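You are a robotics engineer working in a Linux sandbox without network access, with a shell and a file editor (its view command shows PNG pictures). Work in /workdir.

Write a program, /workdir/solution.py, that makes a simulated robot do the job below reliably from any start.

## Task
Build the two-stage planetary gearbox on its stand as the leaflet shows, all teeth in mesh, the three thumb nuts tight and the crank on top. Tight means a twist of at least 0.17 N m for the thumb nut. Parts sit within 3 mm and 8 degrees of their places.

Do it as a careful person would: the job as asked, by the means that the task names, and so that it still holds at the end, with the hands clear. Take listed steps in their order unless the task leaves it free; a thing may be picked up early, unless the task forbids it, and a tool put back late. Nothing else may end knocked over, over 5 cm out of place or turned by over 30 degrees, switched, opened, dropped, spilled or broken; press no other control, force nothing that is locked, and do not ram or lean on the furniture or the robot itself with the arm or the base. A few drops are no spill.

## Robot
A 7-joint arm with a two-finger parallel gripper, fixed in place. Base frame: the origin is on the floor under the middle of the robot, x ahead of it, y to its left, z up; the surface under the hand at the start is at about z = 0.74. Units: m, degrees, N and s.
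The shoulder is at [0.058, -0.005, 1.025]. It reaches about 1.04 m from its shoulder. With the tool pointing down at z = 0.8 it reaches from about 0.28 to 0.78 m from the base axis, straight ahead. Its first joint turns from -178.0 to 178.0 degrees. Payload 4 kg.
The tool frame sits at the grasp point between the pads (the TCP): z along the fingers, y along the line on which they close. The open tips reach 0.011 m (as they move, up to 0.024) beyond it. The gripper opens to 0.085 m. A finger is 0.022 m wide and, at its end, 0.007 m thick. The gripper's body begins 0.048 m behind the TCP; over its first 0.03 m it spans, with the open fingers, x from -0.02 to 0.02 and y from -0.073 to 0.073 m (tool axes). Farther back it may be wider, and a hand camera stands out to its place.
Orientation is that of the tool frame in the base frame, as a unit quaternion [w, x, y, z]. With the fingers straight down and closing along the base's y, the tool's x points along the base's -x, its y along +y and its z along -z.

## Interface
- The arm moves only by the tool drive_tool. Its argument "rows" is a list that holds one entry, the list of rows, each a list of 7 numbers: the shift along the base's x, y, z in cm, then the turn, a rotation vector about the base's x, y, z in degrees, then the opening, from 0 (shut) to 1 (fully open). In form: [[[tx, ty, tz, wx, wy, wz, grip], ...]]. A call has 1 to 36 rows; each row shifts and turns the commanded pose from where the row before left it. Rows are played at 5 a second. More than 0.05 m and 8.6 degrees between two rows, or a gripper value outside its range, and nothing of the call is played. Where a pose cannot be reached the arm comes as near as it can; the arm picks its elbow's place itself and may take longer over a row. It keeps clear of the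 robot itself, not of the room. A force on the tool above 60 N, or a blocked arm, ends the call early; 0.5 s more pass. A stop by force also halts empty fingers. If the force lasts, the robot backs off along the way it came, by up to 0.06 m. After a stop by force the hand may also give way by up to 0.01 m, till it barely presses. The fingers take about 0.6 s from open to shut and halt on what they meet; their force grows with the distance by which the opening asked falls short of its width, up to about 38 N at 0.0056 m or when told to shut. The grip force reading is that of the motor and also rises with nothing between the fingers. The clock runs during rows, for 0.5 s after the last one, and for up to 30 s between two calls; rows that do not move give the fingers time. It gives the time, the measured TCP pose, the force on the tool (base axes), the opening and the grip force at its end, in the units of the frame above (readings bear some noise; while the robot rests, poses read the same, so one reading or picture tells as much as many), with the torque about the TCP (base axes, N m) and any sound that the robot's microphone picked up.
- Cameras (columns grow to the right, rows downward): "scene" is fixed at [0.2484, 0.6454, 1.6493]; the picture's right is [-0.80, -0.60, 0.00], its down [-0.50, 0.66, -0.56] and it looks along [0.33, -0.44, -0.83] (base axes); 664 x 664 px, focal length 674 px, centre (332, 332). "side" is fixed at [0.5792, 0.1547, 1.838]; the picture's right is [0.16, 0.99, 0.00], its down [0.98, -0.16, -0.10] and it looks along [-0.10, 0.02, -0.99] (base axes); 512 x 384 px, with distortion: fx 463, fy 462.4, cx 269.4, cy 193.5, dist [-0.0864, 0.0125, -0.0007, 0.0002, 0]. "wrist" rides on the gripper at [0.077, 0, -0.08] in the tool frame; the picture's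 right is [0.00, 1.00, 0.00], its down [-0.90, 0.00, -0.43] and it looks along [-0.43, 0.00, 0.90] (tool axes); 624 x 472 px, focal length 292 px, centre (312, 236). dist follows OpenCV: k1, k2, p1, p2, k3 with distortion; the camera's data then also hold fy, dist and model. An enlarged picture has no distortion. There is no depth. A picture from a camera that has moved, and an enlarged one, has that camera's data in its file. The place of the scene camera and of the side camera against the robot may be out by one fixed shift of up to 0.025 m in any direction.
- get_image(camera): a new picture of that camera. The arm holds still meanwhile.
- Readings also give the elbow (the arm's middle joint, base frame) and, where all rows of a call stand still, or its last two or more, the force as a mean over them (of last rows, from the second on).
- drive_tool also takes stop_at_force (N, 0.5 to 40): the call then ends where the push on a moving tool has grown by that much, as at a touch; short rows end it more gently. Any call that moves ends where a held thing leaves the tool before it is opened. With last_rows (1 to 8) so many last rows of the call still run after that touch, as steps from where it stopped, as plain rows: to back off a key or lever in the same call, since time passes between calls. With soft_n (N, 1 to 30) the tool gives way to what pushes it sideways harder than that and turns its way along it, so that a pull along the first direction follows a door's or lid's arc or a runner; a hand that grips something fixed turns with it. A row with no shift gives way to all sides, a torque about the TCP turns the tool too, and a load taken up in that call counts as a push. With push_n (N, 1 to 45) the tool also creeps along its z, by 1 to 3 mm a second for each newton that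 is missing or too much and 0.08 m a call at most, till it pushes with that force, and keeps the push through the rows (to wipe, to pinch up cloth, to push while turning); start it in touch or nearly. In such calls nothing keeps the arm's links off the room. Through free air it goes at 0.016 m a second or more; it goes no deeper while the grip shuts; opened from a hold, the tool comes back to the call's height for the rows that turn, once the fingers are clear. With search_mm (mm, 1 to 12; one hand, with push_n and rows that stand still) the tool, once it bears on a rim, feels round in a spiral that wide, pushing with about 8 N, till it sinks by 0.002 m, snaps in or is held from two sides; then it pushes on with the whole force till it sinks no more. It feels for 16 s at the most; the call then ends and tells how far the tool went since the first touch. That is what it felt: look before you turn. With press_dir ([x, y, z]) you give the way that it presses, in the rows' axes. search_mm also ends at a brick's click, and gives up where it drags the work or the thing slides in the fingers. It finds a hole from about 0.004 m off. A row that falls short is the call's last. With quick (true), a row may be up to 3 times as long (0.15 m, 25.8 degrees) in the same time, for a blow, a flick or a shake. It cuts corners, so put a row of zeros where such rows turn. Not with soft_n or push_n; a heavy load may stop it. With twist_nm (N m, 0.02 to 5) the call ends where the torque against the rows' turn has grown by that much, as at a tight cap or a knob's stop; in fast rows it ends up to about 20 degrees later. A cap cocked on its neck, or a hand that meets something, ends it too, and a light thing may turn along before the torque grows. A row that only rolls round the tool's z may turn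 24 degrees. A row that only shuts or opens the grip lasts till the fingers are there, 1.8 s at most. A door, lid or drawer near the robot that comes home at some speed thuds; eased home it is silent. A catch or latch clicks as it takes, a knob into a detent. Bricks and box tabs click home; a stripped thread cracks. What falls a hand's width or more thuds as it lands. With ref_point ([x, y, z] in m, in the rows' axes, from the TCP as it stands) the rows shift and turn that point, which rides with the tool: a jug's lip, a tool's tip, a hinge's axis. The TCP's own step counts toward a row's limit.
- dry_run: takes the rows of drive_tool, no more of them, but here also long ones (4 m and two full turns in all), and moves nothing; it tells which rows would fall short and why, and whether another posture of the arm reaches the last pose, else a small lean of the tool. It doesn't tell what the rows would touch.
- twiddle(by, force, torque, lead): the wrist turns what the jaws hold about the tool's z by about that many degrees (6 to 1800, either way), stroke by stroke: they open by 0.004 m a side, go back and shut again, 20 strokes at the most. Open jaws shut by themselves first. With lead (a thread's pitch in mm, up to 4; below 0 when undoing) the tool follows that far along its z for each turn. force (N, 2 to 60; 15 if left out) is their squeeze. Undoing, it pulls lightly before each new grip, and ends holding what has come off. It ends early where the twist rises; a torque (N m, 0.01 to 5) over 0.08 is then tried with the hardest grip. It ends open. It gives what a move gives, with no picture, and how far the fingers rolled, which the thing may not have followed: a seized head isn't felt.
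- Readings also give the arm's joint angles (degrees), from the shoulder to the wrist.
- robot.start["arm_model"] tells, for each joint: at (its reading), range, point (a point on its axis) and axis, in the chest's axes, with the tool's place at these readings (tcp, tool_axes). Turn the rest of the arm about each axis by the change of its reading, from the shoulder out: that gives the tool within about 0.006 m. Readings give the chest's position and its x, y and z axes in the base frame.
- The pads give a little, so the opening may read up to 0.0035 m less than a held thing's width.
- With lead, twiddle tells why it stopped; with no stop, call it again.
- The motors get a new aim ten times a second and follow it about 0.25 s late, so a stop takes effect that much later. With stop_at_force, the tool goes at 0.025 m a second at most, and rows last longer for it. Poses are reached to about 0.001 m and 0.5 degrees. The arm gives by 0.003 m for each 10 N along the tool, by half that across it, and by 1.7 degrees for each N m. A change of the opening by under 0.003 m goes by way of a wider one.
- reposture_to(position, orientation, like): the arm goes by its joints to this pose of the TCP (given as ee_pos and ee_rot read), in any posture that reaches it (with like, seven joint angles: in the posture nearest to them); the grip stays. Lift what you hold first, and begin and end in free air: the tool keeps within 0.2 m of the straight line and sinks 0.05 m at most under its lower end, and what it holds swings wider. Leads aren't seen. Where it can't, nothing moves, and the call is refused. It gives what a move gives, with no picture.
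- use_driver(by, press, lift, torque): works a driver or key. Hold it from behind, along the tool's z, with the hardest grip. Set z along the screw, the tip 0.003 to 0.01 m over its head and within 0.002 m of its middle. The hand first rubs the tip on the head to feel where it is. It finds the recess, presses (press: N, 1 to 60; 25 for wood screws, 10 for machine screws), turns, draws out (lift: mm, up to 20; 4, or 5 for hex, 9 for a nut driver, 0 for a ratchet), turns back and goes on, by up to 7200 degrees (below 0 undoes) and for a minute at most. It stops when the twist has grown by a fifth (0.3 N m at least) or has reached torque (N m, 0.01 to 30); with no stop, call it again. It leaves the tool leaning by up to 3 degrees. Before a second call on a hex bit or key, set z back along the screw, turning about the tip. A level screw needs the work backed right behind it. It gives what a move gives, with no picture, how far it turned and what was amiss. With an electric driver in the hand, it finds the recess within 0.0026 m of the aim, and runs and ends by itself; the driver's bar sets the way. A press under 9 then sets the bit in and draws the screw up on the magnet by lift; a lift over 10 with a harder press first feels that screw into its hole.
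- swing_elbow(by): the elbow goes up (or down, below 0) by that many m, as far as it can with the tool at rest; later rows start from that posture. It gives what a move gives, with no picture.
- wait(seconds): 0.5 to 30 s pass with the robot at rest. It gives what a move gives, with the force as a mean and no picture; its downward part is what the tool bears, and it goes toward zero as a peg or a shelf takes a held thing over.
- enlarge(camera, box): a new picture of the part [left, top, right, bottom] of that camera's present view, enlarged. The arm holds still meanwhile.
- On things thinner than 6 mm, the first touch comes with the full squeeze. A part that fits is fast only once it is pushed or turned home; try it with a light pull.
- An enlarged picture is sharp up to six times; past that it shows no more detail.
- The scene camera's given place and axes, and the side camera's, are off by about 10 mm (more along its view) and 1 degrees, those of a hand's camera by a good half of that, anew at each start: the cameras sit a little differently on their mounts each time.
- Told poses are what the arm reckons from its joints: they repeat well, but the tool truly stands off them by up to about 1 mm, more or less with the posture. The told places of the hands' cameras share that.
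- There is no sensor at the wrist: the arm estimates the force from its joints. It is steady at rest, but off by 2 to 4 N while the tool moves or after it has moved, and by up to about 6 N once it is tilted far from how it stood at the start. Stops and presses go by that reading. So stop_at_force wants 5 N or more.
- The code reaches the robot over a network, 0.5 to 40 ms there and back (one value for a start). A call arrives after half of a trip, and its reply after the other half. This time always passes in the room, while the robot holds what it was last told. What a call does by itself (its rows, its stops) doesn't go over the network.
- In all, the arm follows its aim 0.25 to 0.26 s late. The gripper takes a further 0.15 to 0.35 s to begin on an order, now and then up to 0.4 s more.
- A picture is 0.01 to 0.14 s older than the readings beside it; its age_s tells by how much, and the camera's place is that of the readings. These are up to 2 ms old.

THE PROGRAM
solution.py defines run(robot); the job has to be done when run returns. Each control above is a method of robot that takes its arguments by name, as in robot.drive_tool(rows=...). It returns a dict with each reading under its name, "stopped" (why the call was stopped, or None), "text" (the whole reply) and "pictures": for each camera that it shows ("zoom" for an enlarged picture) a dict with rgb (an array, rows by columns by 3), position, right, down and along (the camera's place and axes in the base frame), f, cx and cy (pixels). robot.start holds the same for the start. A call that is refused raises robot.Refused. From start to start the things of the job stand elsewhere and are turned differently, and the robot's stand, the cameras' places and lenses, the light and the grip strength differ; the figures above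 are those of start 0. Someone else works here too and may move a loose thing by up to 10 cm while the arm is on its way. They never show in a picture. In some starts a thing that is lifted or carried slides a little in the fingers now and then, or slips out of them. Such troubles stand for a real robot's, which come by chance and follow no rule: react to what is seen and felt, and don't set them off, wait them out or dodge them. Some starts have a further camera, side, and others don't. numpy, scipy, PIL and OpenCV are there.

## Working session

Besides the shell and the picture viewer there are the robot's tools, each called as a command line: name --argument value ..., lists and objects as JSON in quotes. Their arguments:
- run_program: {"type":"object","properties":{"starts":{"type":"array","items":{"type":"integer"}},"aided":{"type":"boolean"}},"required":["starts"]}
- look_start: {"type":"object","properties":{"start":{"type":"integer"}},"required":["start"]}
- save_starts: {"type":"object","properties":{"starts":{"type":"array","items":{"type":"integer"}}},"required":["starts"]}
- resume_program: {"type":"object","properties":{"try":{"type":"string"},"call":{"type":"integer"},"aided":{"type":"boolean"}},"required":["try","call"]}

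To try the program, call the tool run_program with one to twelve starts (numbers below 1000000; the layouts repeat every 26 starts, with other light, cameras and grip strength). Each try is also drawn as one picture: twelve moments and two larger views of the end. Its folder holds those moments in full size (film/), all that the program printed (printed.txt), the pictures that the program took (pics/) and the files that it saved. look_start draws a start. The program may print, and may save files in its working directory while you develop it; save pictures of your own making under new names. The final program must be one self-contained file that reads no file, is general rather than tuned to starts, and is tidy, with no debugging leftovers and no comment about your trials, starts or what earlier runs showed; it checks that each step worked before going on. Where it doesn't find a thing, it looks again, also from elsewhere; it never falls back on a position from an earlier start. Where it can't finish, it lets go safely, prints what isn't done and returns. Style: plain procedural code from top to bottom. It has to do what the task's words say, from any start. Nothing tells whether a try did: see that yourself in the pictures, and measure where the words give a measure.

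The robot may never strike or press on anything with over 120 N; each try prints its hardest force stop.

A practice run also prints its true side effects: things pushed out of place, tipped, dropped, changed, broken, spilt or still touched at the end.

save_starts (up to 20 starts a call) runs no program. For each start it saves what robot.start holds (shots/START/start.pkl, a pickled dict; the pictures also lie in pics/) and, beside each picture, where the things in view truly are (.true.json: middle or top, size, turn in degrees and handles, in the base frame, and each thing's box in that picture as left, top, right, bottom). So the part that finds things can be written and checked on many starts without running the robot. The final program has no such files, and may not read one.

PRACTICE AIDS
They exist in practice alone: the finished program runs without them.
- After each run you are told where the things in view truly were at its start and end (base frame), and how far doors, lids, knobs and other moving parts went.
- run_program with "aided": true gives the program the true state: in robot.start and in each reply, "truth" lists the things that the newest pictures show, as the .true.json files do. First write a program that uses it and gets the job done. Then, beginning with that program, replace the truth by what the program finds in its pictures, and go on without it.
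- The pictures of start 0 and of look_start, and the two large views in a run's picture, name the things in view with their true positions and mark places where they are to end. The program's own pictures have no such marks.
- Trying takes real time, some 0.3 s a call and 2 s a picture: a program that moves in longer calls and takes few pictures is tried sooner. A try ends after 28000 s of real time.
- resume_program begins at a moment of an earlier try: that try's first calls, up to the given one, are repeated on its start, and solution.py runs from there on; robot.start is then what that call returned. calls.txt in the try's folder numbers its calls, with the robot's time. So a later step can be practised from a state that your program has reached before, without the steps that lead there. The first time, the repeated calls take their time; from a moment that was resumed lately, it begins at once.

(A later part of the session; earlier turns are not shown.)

```bash
cd /workdir; cat src/a_geom.py src/b_vision.py
```

```text
"""Builds the two-stage planetary gearbox on its stand, in the order of the leaflet.

Units are mm, degrees and N.  A pose is a pair (position, rotation matrix).
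The hand frame is the tool frame turned so that its z points up along the wrist;
the hand camera is on its +x side and the fingers close along its y.
The stand frame has its origin on the axle, on top of the blue disc, with x toward the leaflet.
Things are found by fitting the edges of their shapes to pictures of the hand camera.
"""
import cv2
import numpy as np
from scipy.spatial import cKDTree
from scipy.spatial.transform import Rotation

UP = np.array([0.0, 0.0, 1.0])
TOOL_TO_HAND = np.diag([1.0, -1.0, -1.0])

TABLE = -22.9           # table top, in the stand frame
STUD_CIRCLE = 68.0
STUD_TIP = 61.2
AXLE_TIP = 70.2
PIN_CIRCLE = 30.0
PIN_TIP = 23.8          # above the carrier's underside
STUDS = (0, 120, 240)

arm = {}                # the robot, its last reading and its calibration
cell = {}               # the stand, the leaflet, the loose parts and the built ones
models = {}             # edge models of all things


# ---------------------------------------------------------------- geometry

def unit(v):
    return v / np.maximum(np.linalg.norm(v, axis=-1, keepdims=True), 1e-12)


def wrap(angle, period=360.0):
    return (angle + period / 2) % period - period / 2


def bearing(v):
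    return float(np.degrees(np.arctan2(v[1], v[0])))


def rotation(vector):
    return Rotation.from_rotvec(vector, degrees=True).as_matrix()


def turn_between(R0, R1):
    return Rotation.from_matrix(R1 @ R0.T).as_rotvec(degrees=True)


def rot_z(angle):
    return rotation([0, 0, angle])


def lean(R):
    """The rotation vector that tips the vertical over to the frame's z axis."""
    axis = np.cross(UP, R[:, 2])
    return unit(axis) * np.degrees(np.arctan2(np.linalg.norm(axis), R[2, 2]))


def heading(R):
    return bearing((rotation(-lean(R)) @ R)[:, 0])


def pose(x=0.0, y=0.0, z=0.0, yaw=0.0, pitch=0.0):
    return np.array([x, y, z], float), rot_z(yaw) @ rotation([0, pitch, 0])


def chain(*poses):
    p, R = poses[0]
    for q, Q in poses[1:]:
        p, R = p + R @ q, R @ Q
    return p, R


def inverse(a):
    return -a[1].T @ a[0], a[1].T


def apply(a, points):
    return np.asarray(points, float) @ a[1].T + a[0]


def shifted(a, shift):
    return a[0] + shift, a[1]


def turned(a, angle):
    return a[0], rot_z(angle) @ a[1]


def nudged(a, change):
    """The pose shifted by change[:3] and turned about its origin by change[3:6]."""
    return a[0] + change[:3], rotation(change[3:6]) @ a[1]


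# ---------------------------------------------------------------- shapes
# A solid is a stack of (outline, z); an outline that runs clockwise is a hole.

def circle(r, corners=48, x=0.0, turn=0.0):
    a = np.radians(turn + np.arange(corners) * 360 / corners)
    return np.c_[x + r * np.cos(a), r * np.sin(a)]


def rectangle(x0, x1, half):
    return np.array([[x1, -half], [x1, half], [x0, half], [x0, -half]], float)


def rounded_bar(x0, x1, half):
    a = np.radians(np.linspace(-90, 90, 13))
    return np.r_[np.c_[x1 + half * np.cos(a), half * np.sin(a)], [[x0, half], [x0, -half]]]


def prism(outline, z0, z1):
    return [(outline, z0), (outline, z1)]


def lathe(profile, corners=48, x=0.0, turn=0.0):
    return [(circle(r, corners, x, turn), z) for r, z in profile]


def bore(r, height, corners=32, x=0.0, turn=0.0):
    return prism(circle(r, corners, x, turn)[::-1], 0, height)


def around(solid, count):
    turns = [rot_z(i * 360 / count)[:2, :2] for i in range(count)]
    return [[(outline @ R.T, z) for outline, z in solid] for R in turns]


def tooth(flank, height):
    """A tooth from its (radius, half width) pairs, with a roof at either end."""
    outline = np.array([(r, -w) for r, w in flank] + flank[::-1], float)
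    ridge = outline * [1, 0.33]
    return [(ridge, 0), (outline, 1.6), (outline, height - 1.6), (ridge, height)]


def shapes():
    """The solids of each thing, listed so that later ones cover earlier ones."""
    gear = around(tooth([(11.6, 1.7), (13.6, 1.95), (15.3, 1.6), (17.1, 0.55)], 10), 12)
    gear.append(prism(circle(11.9), 0, 10))
    a = np.radians(np.arange(112) * 360 / 112)
    knurl = circle(1, 112) * (12.05 + 0.42 * np.cos(14 * a))[:, None]
    return {
        "planet": gear + [lathe([(7.5, 10), (7.5, 19.6), (7.1, 20)]), bore(3.82, 20)],
        "sun": gear + [prism(circle(10), 10, 21.5),
                       lathe([(8.1, 21.5), (8.1, 28), (6.43, 29.85)], 6), bore(3.3, 29.85)],
        "spacer": [lathe([(7.1, 0), (7.48, 0.4), (7.48, 19.6), (7.1, 20)]), bore(3.42, 20)],
        "nut": [[(knurl * 0.97, 3.5), (knurl, 3.85), (knurl, 13.2), (knurl * 0.97, 13.55)],
                bore(3.33, 13.55)],
        "carrier": around(prism(rounded_bar(9, PIN_CIRCLE, 7), 0, 7.5), 3)
        + [prism(circle(13), 0, 7.5), bore(8.65, 7.5, 6)]
        + around(lathe([(3.5, 7.5), (3.5, 21.8), (1.96, PIN_TIP)], 24, PIN_CIRCLE), 3),
        "crank": [prism(rounded_bar(-20, 36, 7), 0, 7.5), prism(circle(13), 0, 7.5),
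                  bore(8.65, 7.5, 6, turn=30), lathe([(11, 0), (11, 15.8), (10.1, 16.8)], x=-26),
                  lathe([(6.5, 7.5), (6.5, 31.9), (5.55, 32.8)], x=36)],
        "ring": around(prism(rectangle(52, 64, 7), 0, 9.8), 3)
        + around(prism(circle(8.9, 32, STUD_CIRCLE), 0, 9.8), 3)
        + [prism(circle(57.05, 96), 0, 9.8), bore(47.9, 9.8, 96)]
        + around(bore(3.4, 9.8, 24, STUD_CIRCLE), 3)
        + around(tooth([(43.1, 0.74), (45.5, 2.1), (47.9, 3.45)], 9.8), 36),
        "stand": [prism(rectangle(-90.2, 92, 105.05), TABLE, -4.7), prism(circle(40.1, 96), -4.7, 0),
                  prism(circle(6.1, 32), 0, 7.05),
                  lathe([(3, 7.05), (3, AXLE_TIP - 2.1), (1.5, AXLE_TIP)], 24)]
        + around(prism(circle(10.05, 48, STUD_CIRCLE), -4.7, 8), 3)
        + around(lathe([(3, 8), (3, STUD_TIP - 1.5), (2.05, STUD_TIP)], 24, STUD_CIRCLE), 3),
        "leaflet": [[(rectangle(0, 2, 210), 2), (rectangle(150, 152, 210), 262)]],
    }


def make_model(solids):
    """Samples the edges of the solids, and maps their height to tell what they hide."""
    span = max(np.abs(outline).max() for solid in solids for outline, _ in solid) + 2
    grid = max(0.2, span / 400)
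    top = np.full((int(2 * span / grid),) * 2, -99, np.float32)
    edges = []
    for solid in solids:
        here = np.array([np.c_[outline, np.full(len(outline), z)] for outline, z in solid])
        after = np.roll(here, -1, axis=1)
        sides = unit(np.cross((after - here)[:-1] + (after - here)[1:], np.diff(here + after, axis=0)))
        lid = np.broadcast_to(UP, here[:1].shape)
        faces = np.concatenate([-lid, sides, lid])
        crease = np.zeros(here.shape[:2] + (1,))
        crease[-1] = 1
        edges.append(np.dstack([here, after, faces[:-1], faces[1:], crease]))
        hollow = np.cross(here[0], after[0])[:, 2].sum() < 0
        if not hollow:
            edges.append(np.dstack([here[:-1], here[1:], sides, np.roll(sides, 1, axis=1), crease[1:] * 0]))
        for low, high in zip(here[:-1], here[1:]):
            for level in np.linspace(low, high, 5):
                corners = np.int32((level[:, :2] + span) / grid * 16)
                cv2.fillPoly(top, [corners], -99.0 if hollow else float(level[0, 2]), shift=4)
    edges = np.concatenate([e.reshape(-1, 13) for e in edges])
    lengths = np.linalg.norm(edges[:, 3:6] - edges[:, :3], axis=1)
    counts = np.maximum(1, np.round(lengths / max(0.6, span / 70))).astype(int)
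    share = np.concatenate([(np.arange(n) + 0.5) / n for n in counts])[:, None]
    edges = np.repeat(edges, counts, axis=0)
    along = edges[:, 3:6] - edges[:, :3]
    points = edges[:, :3] + share * along
    rows, cols = np.nonzero(top[::10, ::10] > -99)
    surface = np.c_[cols * 10 * grid - span, rows * 10 * grid - span, top[rows * 10, cols * 10]]
    cloud = np.r_[surface, points]
    cloud = cloud[np.unique(np.round(cloud / 1.5), axis=0, return_index=True)[1]]
    return {"points": points, "along": unit(along), "below": edges[:, 6:9], "above": edges[:, 9:12],
            "crease": edges[:, 12] > 0, "top": top, "span": span, "grid": grid,
            "low": float(points[:, 2].min()), "height": float(top.max()), "cloud": cloud}


# ---------------------------------------------------------------- fitting shapes to pictures

def make_view(picture):
    """A picture with its camera's pose as told, and colours weighted to play shadows down."""
    axes = np.array([picture["right"], picture["down"], picture["along"]], float).T
    smooth = cv2.GaussianBlur(np.float32(picture["rgb"]), (0, 0), 0.8)
    grey = smooth.mean(axis=2, keepdims=True)
    return {"pose": (np.array(picture["position"]) * 1000, Rotation.from_matrix(axes).as_matrix()),
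            "f": picture["f"], "centre": np.array([picture["cx"], picture["cy"]]) - 0.5,
            "rgb": smooth, "image": grey * 0.6 + (smooth - grey) * 1.5}


def seen_from(frame, view):
    return dict(view, pose=chain(inverse(frame), view["pose"]))


def project(view, points):
    q = (points - view["pose"][0]) @ view["pose"][1]
    return q[..., :2] / np.maximum(q[..., 2:], 1e-3) * view["f"] + view["centre"]


def back_project(view, pixels, z):
    """Where the rays through the pixels meet the level z."""
    flat = (np.asarray(pixels, float) - view["centre"]) / view["f"]
    rays = np.concatenate([flat, np.ones_like(flat[..., :1])], axis=-1) @ view["pose"][1].T
    return view["pose"][0] + rays * (z - view["pose"][0][2]) / np.minimum(rays[..., 2:], -1e-3)


def pixels_per_mm(view, point):
    return view["f"] / np.linalg.norm(point - view["pose"][0])


def in_picture(view, pixels):
    return ((pixels > 3) & (pixels < np.array(view["rgb"].shape[1::-1]) - 4)).all(axis=-1)


def hidden_by(model, points, eye):
    """Which points the model hides from the eye; both are given in the model's frame."""
    rays = (eye - points) / np.maximum(eye[2] - points[:, 2:], 1e-3)
    first, last = (np.maximum(model[level] - points[:, 2:], 0) for level in ("low", "height"))
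    rise = first + np.linspace(0, 1, 60) ** 1.5 * (last - first)
    path = points[:, None] + rays[:, None] * rise[..., None]
    cells = np.round((path[..., :2] + model["span"]) / model["grid"])
    cells = np.clip(cells, 0, len(model["top"]) - 1).astype(int)
    return (model["top"][cells[..., 1], cells[..., 0]] > path[..., 2] + 0.02).any(axis=1)


def hidden_by_fingers(view, points):
    """Which points, in the view's frame, lie behind the fingers."""
    if "fingers" not in view:
        return np.zeros(len(points), bool)
    pixels = np.round(project(view, points)).astype(int)
    size = np.array(view["fingers"].shape[::-1]) - 1
    cols, rows = np.clip(pixels, 0, size).T
    depth = (points - view["pose"][0]) @ view["pose"][1][:, 2]
    return depth > view["fingers"][rows, cols]


def visible_edges(view, model, where, others=(), most=900):
    """Edge points and their directions, in the model's frame, that the view should show."""
    eye = apply(inverse(where), view["pose"][0])
    sight = eye - model["points"]
    below = (model["below"] * sight).sum(axis=1) > 0
    above = (model["above"] * sight).sum(axis=1) > 0
    index = np.flatnonzero((below != above) | (model["crease"] & above))
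    index = index[np.linspace(0, len(index) - 1, min(len(index), 2 * most)).astype(int)]
    outward = unit((model["below"][index] + model["above"][index]) * [1, 1, 0])
    beside = model["points"][index] + 2.2 * model["grid"] * outward
    shown = ~hidden_by(model, beside - 0.1 * UP, eye)
    index, beside = index[shown], apply(where, beside[shown])
    shown = in_picture(view, project(view, beside)) & ~hidden_by_fingers(view, beside)
    for other in others:
        back = inverse(other["pose"])
        shown &= ~hidden_by(models[other["kind"]], apply(back, beside + UP), apply(back, view["pose"][0]))
    return model["points"][index[shown]], model["along"][index[shown]]


def edge_pixels(view, where, points, along):
    """Pixels of the edge points, and the edges' normals in the picture."""
    pixels = project(view, apply(where, points))
    run = unit(project(view, apply(where, points + 0.2 * along)) - pixels)
    return pixels, np.c_[run[:, 1], -run[:, 0]]


def sample(image, pixels):
    at = np.float32(pixels)
    return cv2.remap(image, at[..., 0], at[..., 1], cv2.INTER_LINEAR, borderMode=cv2.BORDER_REPLICATE)


def find_edges(view, pixels, normals, reach):
    """How far along each normal the picture has an edge, and a weight for its strength."""
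    steps = np.arange(-np.ceil(reach) - 2, np.ceil(reach) + 2.1, 0.5)
    line = pixels[:, None] + steps[:, None] * normals[:, None]
    sideways = np.c_[-normals[:, 1], normals[:, 0]][:, None]
    profile = sum(sample(view["image"], line + s * sideways) for s in (-1.2, 0, 1.2)) / 3
    slope = np.linalg.norm(profile[:, 2:] - profile[:, :-2], axis=2)
    before, at, after = slope[:, :-2], slope[:, 1:-1], slope[:, 2:]
    steps = steps[2:-2]
    merit = np.sqrt(at) * ((at > before) & (at >= after)) * np.exp(-(steps / reach) ** 2)
    best = np.arange(len(pixels)), merit.argmax(axis=1)
    bend = np.minimum(before[best] - 2 * at[best] + after[best], -1e-6)
    offsets = steps[best[1]] + 0.25 * (before[best] - after[best]) / bend
    weights = np.clip((at[best] - 1.5) / 5, 0, 1) * (np.abs(offsets) < reach) * (merit[best] > 0)
    return np.where(weights > 0, offsets, 0), weights


def edge_field(view, blur):
    """The direction of the picture's edges as a doubled angle, whatever their contrast."""
    gx = cv2.Sobel(view["image"], cv2.CV_32F, 1, 0) / 8
    gy = cv2.Sobel(view["image"], cv2.CV_32F, 0, 1) / 8
    xx, yy, xy = (gx * gx).sum(axis=2), (gy * gy).sum(axis=2), (gx * gy).sum(axis=2)
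    field = np.dstack([xx - yy, 2 * xy]) / (xx + yy + 12)[..., None]
    return cv2.GaussianBlur(field, (0, 0), blur)


def agreement(field, pixels, normals):
    """How well the picture's edges run along the given ones: about 0 by chance, at most 1."""
    doubled = np.c_[normals[:, 0] ** 2 - normals[:, 1] ** 2, 2 * normals[:, 0] * normals[:, 1]]
    return (sample(field, pixels.reshape(-1, len(normals), 2)) * doubled).sum(axis=2).mean(axis=1)


def spread(radius, step):
    return np.arange(-round(radius / step), round(radius / step) + 1) * step


def shift_grid(step, x=0.0, y=0.0, z=0.0):
    return np.stack(np.meshgrid(spread(x, step), spread(y, step), spread(z, step)), axis=-1).reshape(-1, 3)


def best_match(view, kind, guesses, shifts, step, others=()):
    """Tries each guessed pose with each shift; gives the best score and its pose."""
    field = edge_field(view, max(0.8, 0.5 * step * pixels_per_mm(view, guesses[0][0])))
    best = (-1.0, guesses[0])
    for where in guesses:
        points, along = visible_edges(view, models[kind], where, others, 250)
        if len(points) < 25:
            continue
        normals = edge_pixels(view, where, points, along)[1]
        scores = agreement(field, project(view, apply(where, points) + shifts[:, None]), normals)
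        if scores.max() > best[0]:
            best = (float(scores.max()), shifted(where, shifts[scores.argmax()]))
    return best


def match_edges(view, kind, where, reach, others=()):
    points, along = visible_edges(view, models[kind], where, others)
    if len(points) < 25:
        return None
    pixels, normals = edge_pixels(view, where, points, along)
    offsets, weights = find_edges(view, pixels, normals, reach)
    return {"points": points, "pixels": pixels + offsets[:, None] * normals, "normals": normals,
            "weights": weights, "close": (np.abs(offsets) < 1.2) * np.minimum(1, 2 * weights)}


def edge_errors(view, where, match):
    return ((project(view, apply(where, match["points"])) - match["pixels"]) * match["normals"]).sum(axis=1)


def robust_fit(errors, weights, start, slack, scale, rounds=4):
    """Minimises errors(x), in pixels, ignoring outliers and keeping x within about slack of zero."""
    x = np.array(start, float)
    prior = 1 / np.array(slack, float) ** 2
    for _ in range(rounds):
        now = errors(x)
        slopes = np.array([errors(x + 1e-3 * e) - now for e in np.eye(len(x))]).T / 1e-3
        w = weights / (1 + (now / scale) ** 2)
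        x -= np.linalg.solve((slopes.T * w) @ slopes + np.diag(prior), (slopes.T * w) @ now + prior * x)
    return x


def refine(view, kind, guess, slack, reach=1.0, others=()):
    """Fits a pose to the picture; gives the share of its edges that show, and the pose."""
    change = np.zeros(6)
    reach *= pixels_per_mm(view, guess[0])
    for pixels in np.maximum([reach, reach * 0.6, reach * 0.35, reach * 0.2], [2.5, 2, 1.8, 1.5]):
        match = match_edges(view, kind, nudged(guess, change), pixels, others)
        if match is None:
            return 0.0, guess
        change = robust_fit(lambda x: edge_errors(view, nudged(guess, x), match),
                            match["weights"] * 150 / len(match["weights"]), change, slack, max(0.4, pixels / 4))
    match = match_edges(view, kind, nudged(guess, change), 2.0, others)
    return (float(match["close"].mean()) if match else 0.0), nudged(guess, change)


SYMMETRY = {"planet": 30, "sun": 60, "spacer": 360, "nut": 360 / 14, "carrier": 120,
            "ring": 120, "crank": 360, "stand": 360, "leaflet": 360}


def locate(view, kind, guess, radius, swing, others=(), slack=(5, 5, 1, 0.2, 0.2, 10), rise=0.0):
    """Finds a thing that stands within radius, rise and swing (a turn about z) of the guess."""
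    size = models[kind]["span"]
    step = max(radius / 8, 0.6, 1.2 / pixels_per_mm(view, guess[0]))
    swing = 0 if kind == "spacer" else min(swing, SYMMETRY[kind] / 2)
    while True:
        turn = np.degrees(1.5 * step / size)
        guesses = [turned(guess, a) for a in spread(swing, turn)]
        guess = best_match(view, kind, guesses, shift_grid(step, radius, radius, rise), step, others)[1]
        if step < max(0.9, 1.5 / pixels_per_mm(view, guess[0])):
            return refine(view, kind, guess, slack, 1.5 * step, others)
        radius, rise, swing, step = 1.5 * step, min(rise, 2 * step), min(swing, 1.2 * turn), step / 2.2


def hexagon_checked(view, where):
    """A sun's teeth look the same every 30 degrees; its hexagon tells which turn is the true one."""
    def shown(option):
        points, along = visible_edges(view, models["sun"], option)
        top = points[:, 2] > 22
        return agreement(field, *edge_pixels(view, option, points[top], along[top]))[0] if top.sum() > 9 else 0

    field = edge_field(view, 0.8)
    return max([where, turned(where, 30)], key=shown)
```

```bash
cd /workdir; cat src/c_motion.py src/d_find.py
```

```text
# ---------------------------------------------------------------- the arm

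def call(control, **arguments):
    reply = getattr(arm["robot"], control)(**arguments)
    dev_call(control, arguments, reply)  # DEV
    if "ee_pos" in reply:
        arm["reading"] = reply
    return reply


def hand():
    w, x, y, z = arm["reading"]["ee_rot"]
    return np.array(arm["reading"]["ee_pos"]) * 1000, Rotation.from_quat([x, y, z, w]).as_matrix() @ TOOL_TO_HAND


def width():
    return arm["reading"]["width"] * 1000


def in_hand():
    """The held part, if any, as a list of things with their present pose."""
    return [dict(arm["held"], pose=chain(hand(), arm["held"]["pose"]))] if arm["held"] else []


def finger_tip(gap):
    """How far the finger tips reach past the TCP: they swing on links as they open."""
    return 57.5 * np.sqrt(1 - ((gap / 2 - 5.5) / 57.5) ** 2) - 33.3


def start_arm(robot):
    start = robot.start
    arm.update(robot=robot, reading=start, opening=1.0, mount=pose(), held=None)
    joints = np.array(start["arm_model"]["point"]) * 1000
    arm["shoulder"] = np.array(start["chest position"]) * 1000 + [joints[0, 0], joints[0, 1], joints[1, 2]]
    arm["links"] = np.linalg.norm([joints[3] - joints[1], joints[5] - joints[3],
                                   np.array(start["arm_model"]["tcp"]) * 1000 - joints[5]], axis=1)
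    arm["aim"] = hand()
    arm["lens"] = make_view(start["pictures"]["wrist"])
    arm["camera"] = chain(inverse(hand()), arm["lens"]["pose"])


def wrist_offset(where):
    return where[0] + arm["links"][2] * where[1][:, 2] - arm["shoulder"]


def roll(where):
    """About the angle of the last joint: 0 with the camera on the side away from the robot."""
    return wrap(heading(where[1]) - bearing(wrist_offset(where)))


def in_reach(where, spare=12.0):
    upper, fore, _ = arm["links"]
    wrist = wrist_offset(where)
    distance = np.linalg.norm(wrist)
    if not 280 < distance < upper + fore - spare or np.hypot(*wrist[:2]) < 215:
        return False
    line = wrist / distance
    along = (distance ** 2 + upper ** 2 - fore ** 2) / (2 * distance)
    elbow = along * line + np.sqrt(upper ** 2 - along ** 2) * unit(UP - line[2] * line)
    return bool(unit(elbow - wrist) @ where[1][:, 2] > np.cos(np.radians(108)))


def usable(where, spare=12.0):
    return in_reach(where, spare) and abs(roll(where)) < 155


def blend(a, b, shares, roll_a=None):
    """Poses between a and b, turning the way round that the last joint allows."""
    turn_a = bearing(wrist_offset(a)) + (roll(a) if roll_a is None else roll_a)
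    turn_b = bearing(wrist_offset(b)) + roll(b)
    lean_a, lean_b = lean(a[1]), lean(b[1])
    return [(a[0] + s * (b[0] - a[0]),
             rotation(lean_a + s * (lean_b - lean_a)) @ rot_z(turn_a + s * (turn_b - turn_a))) for s in shares]


def present_roll():
    joint = arm["reading"]["joint angles"][6]
    return joint + wrap(roll(hand()) - joint)


def play(track, **options):
    """Takes the hand through the poses, five a second; tells why the robot stopped it, if it did."""
    for first in range(0, len(track), 36):
        poses = [arm["aim"]] + track[first:first + 36]
        rows = [[float(v) for v in (*(b[0] - a[0]) / 10, *turn_between(a[1], b[1]), arm["opening"])]
                for a, b in zip(poses, poses[1:])]
        stopped = call("drive_tool", rows=[rows], **options)["stopped"]
        # The hand rests a little off its aim; part of that lasts, and part is chance.
        off = np.r_[hand()[0] - poses[-1][0], turn_between(poses[-1][1], hand()[1])]
        arm["aim"] = nudged(poses[-1], off * (1 if stopped or np.linalg.norm(off) > 5 else 0.4))
        if stopped:
            return stopped
    return None


def move(target, stride=40.0, rest=1, swing=7.5, **options):
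    """Moves the hand in a straight line, easing in and out; stride and swing limit each step."""
    track = blend(arm["aim"], target, np.linspace(0, 1, 9), present_roll())
    turn = sum(np.linalg.norm(turn_between(a[1], b[1])) for a, b in zip(track, track[1:]))
    count = int(max(np.linalg.norm(target[0] - arm["aim"][0]) / stride, turn / swing)) + 1
    shares = np.r_[np.arange(count) + 0.5, count] / count if count > 1 else [1]
    return play(blend(arm["aim"], target, shares, present_roll()) + [target] * rest, **options)


def lift(rise, stride=12.0):
    return move(shifted(arm["aim"], rise * UP), stride, rest=0)


def set_fingers(gap):
    arm["opening"] = float(np.clip(gap / 85, 0, 1))
    play([arm["aim"]] * 3)


def camera_at(where):
    return dict(arm["lens"], pose=chain(where, arm["camera"], arm["mount"]))


def finger_depths(view, gap):
    """For each pixel, the depth from which on the fingers hide things."""
    depths = np.full(view["rgb"].shape[:2], np.inf, np.float32)
    view = seen_from(hand(), view)
    tip = -finger_tip(gap)
    for x, inner, outer, low, high in ((11.5, 0, 7.5, -0.5, 38), (8, 6, 14, 6, 40), (14, 0, 36, 36, 60),
                                       (20, -4, 62, 56, 75)):
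        for side in (-1, 1):
            for level in np.arange(low, high, 4.0):
                box = np.array([(a, side * (gap / 2 + b), tip + c)
                                for a in (-x, x) for b in (inner, outer) for c in (level, min(high, level + 4))])
                depth = ((box - view["pose"][0]) @ view["pose"][1][:, 2]).min()
                outline = cv2.convexHull(np.int32(np.clip(project(view, box), -9999, 9999)))
                cv2.fillConvexPoly(depths, outline, float(depth))
    return depths


def look(point=None, size=None):
    """A picture of the hand camera: all of it, or the part about size wide around a point."""
    if point is None:
        picture = call("get_image", camera="wrist")["pictures"]["wrist"]
    else:
        camera = camera_at(hand())
        full = np.array(camera["rgb"].shape[1::-1])
        depth = (point - camera["pose"][0]) @ camera["pose"][1][:, 2]
        half = full / 2 * np.clip(size * camera["f"] / depth / full[1], 1 / 6, 1)
        middle = np.clip(project(camera, point), half, full - half)
        box = [int(round(v)) for v in (*(middle - half), *(middle + half))]
        picture = call("enlarge", camera="wrist", box=box)["pictures"]["zoom"]
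    view = make_view(picture)
    view["told"] = view["pose"]
    view["pose"] = chain(view["told"], arm["mount"])
    view["fingers"] = finger_depths(view, width())
    dev_view(view, picture)  # DEV
    return view


# ---------------------------------------------------------------- keeping clear

def hand_spheres(gap):
    """Spheres (x, y, z, radius) that cover the fingers, the cameras and the wrist."""
    tip, half = -finger_tip(gap), gap / 2
    finger = [(x, half + 3.5, tip + h, 3.8) for x in (-7.5, -2.5, 2.5, 7.5) for h in (3.5, 9)]
    finger += [(x, half + 6.5, tip + h, 7) for x in (-5, 5) for h in (16, 26)]
    finger += [(x, half + 9, tip + 40, 11) for x in (-5, 5)]
    finger += [(0, half + 22, tip + 53, 14), (0, 48, 50, 19), (0, 53, 68, 21), (60, 28, 165, 30)]
    middle = [(0, 0, 75, 30), (0, 0, 110, 45), (83, 0, 93, 31), (-60, 0, 130, 35),
              (0, 0, 170, 48), (0, 0, 240, 48), (0, 0, 310, 55)]
    return np.array(finger + [(x, -y, z, r) for x, y, z, r in finger] + middle, float)


def obstacles(skip=None):
    """A search tree of points on the stand, the leaflet, the parts and the back of the table."""
    things = [p for p in cell["loose"] + cell["built"] if p is not skip]
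    clouds = [apply(p["pose"], models[p["kind"]]["cloud"]) for p in things]
    clouds.append(apply(cell["stand"], models["stand"]["cloud"]))
    slant, across = (g.ravel() for g in np.meshgrid(np.linspace(0, 1, 40), np.linspace(-212, 212, 55)))
    clouds.append(apply(cell["leaflet"], np.c_[150 * slant, across, 262 * slant]))
    depths = [apply(inverse(cell["stand"]), p["pose"][0])[0] for p in cell["loose"]]
    back = max([235.0] + [d + 45 for d in depths])
    x, y, h = (g.ravel() for g in np.meshgrid([0, 25, 50], np.arange(-700, 500, 15), np.linspace(0, 1, 9)))
    clouds.append(apply(cell["stand"], np.c_[back + x, y, TABLE + h * np.where(y < -500, 250, 110)]))
    return cKDTree(np.concatenate(clouds))


def clearance(tree, poses, gap, load=None):
    """The least room that the hand, and a part held in it, have at any of the poses."""
    spheres = hand_spheres(gap)
    if load is not None:
        points = apply(load["pose"], models[load["kind"]]["cloud"])
        points = points[::max(1, len(points) // 120)]
        spheres = np.r_[spheres, np.c_[points, np.full(len(points), 2.0)]]
    centres = np.array([apply(p, spheres[:, :3]) for p in poses])
    room = np.minimum(tree.query(centres, distance_upper_bound=110)[0], 110) - spheres[:, 3]
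    above_table = centres[..., 2] - spheres[:, 3] - table_level()
    return float(min(room.min(), above_table[:, spheres[:, 3] > 10].min()))


def table_level():
    return cell["stand"][0][2] + TABLE


def routes(start, goal):
    """Ways from start to goal, from the straight one to those higher up and farther from the leaflet."""
    yield [goal]
    for rise in (0, 40, 80, 130):
        level = max(start[0][2], goal[0][2]) + rise
        for limit in (np.inf, 20, -70):
            for first, last in ((0, 1), (0, 0.6), (0.4, 1), (0.3, 0.7)):
                vias = []
                for share, R in ((first, start[1]), (last, goal[1])):
                    point = apply(inverse(cell["stand"]), start[0] + share * (goal[0] - start[0]))
                    point = apply(cell["stand"], [min(point[0], limit), point[1], point[2]])
                    vias.append((np.array([point[0], point[1], level]), R))
                yield vias + [goal]


def travel(goal):
    """Takes the hand to a pose in free air by the first route with room enough."""
    tree, start = obstacles(), hand()
    gap, load = max(width(), 85 * arm["opening"]), arm["held"]
    wanted = min(18, clearance(tree, [start, goal], gap, load) - 1)
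    best = (-np.inf, [goal])
    for route in routes(start, goal):
        track, first_roll = [], present_roll()
        for a, b in zip([start] + route, route):
            count = int(np.linalg.norm(b[0] - a[0]) / 15 + abs(roll(b) - first_roll) / 10) + 2
            track += blend(a, b, np.linspace(0, 1, count)[1:], first_roll)
            first_roll = roll(b)
        if all(in_reach(p, 4) for p in track[2:]):
            room = clearance(tree, track, gap, load)
            if room > best[0]:
                best = (room, route)
            if room >= wanted:
                break
    log("travel", len(best[1]), "room", round(best[0], 1), "wanted", round(wanted, 1))  # DEV
    for where in best[1]:
        here = hand()
        if where is goal or np.linalg.norm(where[0] - here[0]) + np.linalg.norm(turn_between(here[1], where[1])) > 3:
            stopped = move(where, 30 if load else 45, rest=1 if where is goal else 0)
            if stopped:
                return stopped
    return None


def aim_camera(point, distance, yaw, tilt, slant=10.0):
    """The hand pose that has the point on the camera ray which runs at slant to the fingers."""
    R = pose(yaw=yaw, pitch=-tilt)[1]
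    ray = rotation([0, slant, 0]) @ -UP
    return point - R @ (arm["camera"][0] + distance * ray), R


def viewpoint(point, distance, yaw=None, tilts=(0, 10, 20, 30, 40, 50), slant=10.0):
    """A free hand pose from which the camera sees the point, as near to the given yaw as may be."""
    yaw = heading(hand()[1]) if yaw is None else yaw
    tree = obstacles()
    options = []
    for rank, tilt in enumerate(tilts):
        for turn in np.arange(-180, 180, 20):
            where = aim_camera(point, distance, yaw + turn, tilt, slant)
            if usable(where):
                options.append((25 * rank + abs(turn) / 2, len(options), where))
    for _, _, where in sorted(options):
        if clearance(tree, [where], width(), arm["held"]) > 20:
            return where
    return None


# ---------------------------------------------------------------- finding the stand

def find_disc(view, level):
    """Where a picture shows the stand's solid blue disc, or None."""
    grid = np.stack(np.meshgrid(np.arange(-200, 1000, 2.0), np.arange(-900, 900, 2.0), [level]), axis=-1)[:, :, 0]
    pixels = project(view, grid)
    red, green, blue = np.moveaxis(sample(view["rgb"], pixels), 2, 0)
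    mask = (blue > 1.4 * red + 10) & (blue > 1.3 * green) & in_picture(view, pixels)
    radius = 2 * np.hypot(*np.mgrid[-25:26, -25:26])
    kernel = 1.0 * (radius < 38) - ((radius > 43) & (radius < 50))
    score = cv2.filter2D(np.float32(mask), -1, kernel / (radius < 38).sum())
    return grid[np.unravel_index(score.argmax(), score.shape)] if score.max() > 0.62 else None


def stand_sightings(level):
    """Rough places of the stand: from the first pictures, then from looks around the table."""
    for name in ("scene", "wrist", "side"):
        if name in arm["robot"].start["pictures"]:
            yield find_disc(make_view(arm["robot"].start["pictures"][name]), level)
    for direction in (0, 40, -40):
        move(chain(pose(yaw=direction), pose(450, 0, level + 320, pitch=-20)), rest=2)
        yield find_disc(look(), level)


def find_stand():
    """Sets a first pose of the stand, from a picture taken right above it."""
    level = 740 - TABLE
    for place in stand_sightings(level):
        if place is None:
            continue
        outward = bearing(place - arm["shoulder"])
        move(aim_camera(place, 340, outward + np.sign(present_roll()) * 70, 0), rest=2)
        view = look(place, 290)
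        place = find_disc(view, level)
        if place is not None:
            score, where = locate(view, "stand", pose(*place, outward), 10, 60, slack=(9, 9, 9, 0.5, 0.5, 9))
            dev_fit("stand", view, "stand", where, score)  # DEV
            if score > 0.45:
                cell["stand"] = pose(*where[0], heading(where[1]))
                cell["leaflet"] = chain(cell["stand"], pose(115, -20, TABLE))
                return True
    return False


def calibrate():
    """Looks at the stand from many sides, to find both its pose and how the camera sits on the hand."""
    first = cell["stand"]
    outward = bearing(first[0] - arm["shoulder"])
    side = np.sign(present_roll())
    views, matches, found = [], [], np.zeros(10)

    def solved(x):
        return nudged(pose(), x[:6]), nudged(first, np.r_[x[6:9], 0, 0, x[9]])

    def mounted(view, x):
        return dict(view, pose=chain(view["told"], solved(x)[0]))

    def errors(x):
        return np.concatenate([edge_errors(mounted(v, x), solved(x)[1], m) for v, m in zip(views, matches)])

    def solve(x):
        weights = np.concatenate([m["weights"] for m in matches]) * 0.05
        for scale in (30, 5, 1):
            x = robust_fit(errors, weights, x, [6] * 3 + [0.7] * 3 + [20] * 3 + [3], scale)
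        arm["mount"], cell["stand"] = solved(x)
        return x

    for turn, tilt, distance in ((140, 0, 240), (80, -25, 240), (70, 25, 250), (0, 0, 230), (0, 30, 260),
                                 (-70, 25, 250), (-80, -25, 240), (-140, 0, 240)):
        target = cell["stand"][0] + 15 * UP
        where = viewpoint(target, distance, outward + side * turn, (tilt, tilt / 2, 0), 14)
        if where is None or travel(where):
            continue
        view = look(target, 185)
        doubt = 14 if len(views) < 4 else 5
        score, seen = locate(view, "stand", cell["stand"], doubt, 1, slack=(9, 9, 9, 1, 1, 3), rise=doubt / 2)
        dev_fit("cal", view, "stand", seen, score)  # DEV
        if score > 0.6:
            views.append(view)
            matches.append(match_edges(view, "stand", seen, 1.5))
            found = solve(found)
    log("calibration", found, "median", np.median(np.abs(errors(found))), cell["stand"][0], heading(cell["stand"][1]))  # DEV
    return len(views) >= 5 and np.median(np.abs(errors(found))) < 1.0


def find_leaflet():
    """Finds where the leaflet stands, for the hand to keep clear of it."""
    guess = chain(cell["stand"], pose(122, -25, TABLE))
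    for turn in (0, 40, -40):
        where = viewpoint(guess[0], 400, heading(guess[1]) + turn, (30, 20, 40))
        if where is not None and not travel(where):
            view = look()
            score, seen = locate(view, "leaflet", guess, 48, 5, slack=(9, 9, 1, 0.2, 2, 3))
            dev_fit("leaflet", view, "leaflet", seen, score)  # DEV
            if score > 0.5:
                cell["leaflet"] = seen
                return


# ---------------------------------------------------------------- finding the parts

NEEDED = {"carrier": 2, "ring": 2, "planet": 6, "sun": 2, "spacer": 3, "nut": 3, "crank": 1}
# Colour, the kinds that may show it, the radii between which they do, and the share that they fill there.
LOOKS = (("blue", ("ring",), 46, 57, 0.55), ("orange", ("crank",), 0, 36, 0.15),
         ("red", ("planet",), 0, 15, 0.3), ("yellow", ("sun", "nut"), 0, 13, 0.3),
         ("white", ("carrier",), 8, 30, 0.15), ("dark", ("spacer",), 0, 8, 0.33))


def on_plate(points):
    x, y, _ = np.moveaxis(apply(inverse(cell["stand"]), points), -1, 0)
    return (np.abs(x - 1) < 91) & (np.abs(y) < 105)


def ground_level(point):
    return cell["stand"][0][2] - 4.7 if on_plate(point) else table_level()


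def outline_mask(view, things, margin):
    """The pixels that the things cover, with a margin in mm."""
    mask = np.zeros(view["rgb"].shape[:2], np.uint8)
    for thing in things:
        points = apply(thing["pose"], models[thing["kind"]]["cloud"])
        radius = int(np.ceil((margin + 1) * pixels_per_mm(view, thing["pose"][0])))
        for pixel in np.clip(project(view, points), -9999, 9999):
            cv2.circle(mask, (int(pixel[0]), int(pixel[1])), radius, 1, -1)
    return mask


def colour_maps(view, known):
    """A map of the table in steps of 1 mm, and for each colour where the picture shows it unexplained."""
    corners = back_project(view, np.array([[0, 0], [624, 0], [0, 472], [624, 472]]), table_level())
    corners = np.clip(corners[:, :2], view["pose"][0][:2] - 400, view["pose"][0][:2] + 400)
    x, y = (np.arange(low, high) for low, high in zip(corners.min(axis=0), corners.max(axis=0)))
    grid = np.stack(np.meshgrid(x, y, [table_level() + 9]), axis=-1)[:, :, 0]
    grid[on_plate(grid), 2] = cell["stand"][0][2] + 4
    pixels = project(view, grid)
    depth, across, _ = np.moveaxis(apply(inverse(cell["stand"]), grid), -1, 0)
    shown = in_picture(view, pixels) & (np.abs(depth) < 330) & (np.abs(across) < 600)
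    covered = np.float32(np.isfinite(view["fingers"]) | outline_mask(view, known, 1.5))
    card = np.array([(150 * h, y, 262 * h) for h in (0, 0.3, 1) for y in (-212, 212)])
    card = apply(cell["leaflet"], card)
    card = card[(card - view["pose"][0]) @ view["pose"][1][:, 2] > 20]
    if len(card) > 2:
        cv2.fillConvexPoly(covered, cv2.convexHull(np.int32(np.clip(project(view, card), -9999, 9999))), 1.0)
    rgb = sample(view["rgb"], pixels)
    grey = np.median(rgb[shown], axis=0) if shown.any() else np.ones(3)
    hue, saturation, value = np.moveaxis(cv2.cvtColor(np.float32(rgb / grey), cv2.COLOR_RGB2HSV), -1, 0)
    shown &= sample(covered, pixels) < 0.5
    hue, coloured = wrap(hue), (saturation > 0.3) & (value > 0.3)
    disc = cv2.getStructuringElement(cv2.MORPH_ELLIPSE, (31, 31))
    plain = cv2.dilate(np.uint8(coloured), disc[12:19, 12:19]) == 0
    maps = {"blue": coloured & (np.abs(hue + 130) < 25) & (saturation > 0.42),
            "red": coloured & (np.abs(hue + 3) < 13), "orange": coloured & (np.abs(hue - 17) < 8),
            "yellow": coloured & (np.abs(hue - 47) < 20),
            "white": ~coloured & (value > 1.17 * cv2.morphologyEx(value, cv2.MORPH_OPEN, disc)),
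            "dark": plain & (value < 0.68 * cv2.morphologyEx(value, cv2.MORPH_CLOSE, disc))}
    return grid, {colour: np.float32(mask & shown) for colour, mask in maps.items()}


def whole_in_picture(view, kind, where):
    return in_picture(view, project(view, apply(where, models[kind]["cloud"]))).mean() > 0.75


def spot_parts(view):
    """The loose parts that a picture shows upright, each with the score of its fit."""
    grid, maps = colour_maps(view, cell["built"] + in_hand())
    pixels, found = project(view, grid), []
    for colour, kinds, inner, outer, share in LOOKS:
        radius = np.hypot(*np.mgrid[-outer - 12:outer + 13, -outer - 12:outer + 13])
        inside, outside = (radius >= inner) & (radius <= outer), np.abs(radius - outer - 9) < 3
        kernel = np.float32(inside / inside.sum() - (colour in ("white", "dark")) * outside / outside.sum())
        for _ in range(10):
            filled = cv2.filter2D(maps[colour], -1, kernel, borderType=cv2.BORDER_CONSTANT)
            filled = cv2.GaussianBlur(filled, (0, 0), outer / 8)
            if filled.max() < share:
                break
            place = grid[np.unravel_index(filled.argmax(), filled.shape)]
            guess = pose(place[0], place[1], ground_level(place))
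            fits = [(*locate(view, kind, guess, 16 if outer > 20 else 8, 180), kind) for kind in kinds]
            score, where, kind = max(fits, key=lambda fit: fit[0])
            dev_fit("spot", view, kind, where, score, quiet=True)  # DEV
            maps[colour][np.linalg.norm(grid - place, axis=-1) < outer + 4] = 0
            if score > 0.66 and whole_in_picture(view, kind, where):
                found.append({"kind": kind, "pose": pose(*where[0], heading(where[1]))})
                taken = sample(outline_mask(view, found[-1:], 2), pixels) > 0
                for mask in maps.values():
                    mask[taken] = 0
    return found


def note_parts(view):
    """Adds the parts in a picture to the list of loose ones, in place of what stood there before."""
    for part in spot_parts(view):
        cell["loose"] = [p for p in cell["loose"] if np.linalg.norm(p["pose"][0] - part["pose"][0]) > 12] + [part]


def look_over(point, turn=0.0):
    """Notes the parts around a point of the table."""
    where = viewpoint(point, 330, heading(cell["stand"][1]) + turn, (10, 20, 30, 40, 50), 12)
    if where is not None and not travel(where):
        note_parts(look(point, 290))


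def count(kind):
    return sum(p["kind"] == kind for p in cell["loose"] + cell["built"] + in_hand())


def survey(enough):
    """Looks over the table, and again from elsewhere, until enough() holds."""
    rounds = ((0, ((20, -170), (110, -350), (-120, -340), (-120, -110), (-120, 110), (-120, 330), (110, 330), (20, 170))),
              (70, ((160, 250), (0, 430), (-90, 220), (-150, 0), (0, 0), (-90, -220), (0, -470), (160, -260))),
              (-70, ((170, -450), (0, -280), (-180, -480), (-200, -200), (-200, 200), (-180, 450), (0, 280), (170, 450))))
    for turn, points in rounds:
        for x, y in points:
            if enough():
                return True
            look_over(apply(cell["stand"], [x, y, TABLE]), turn)
    return enough()
```

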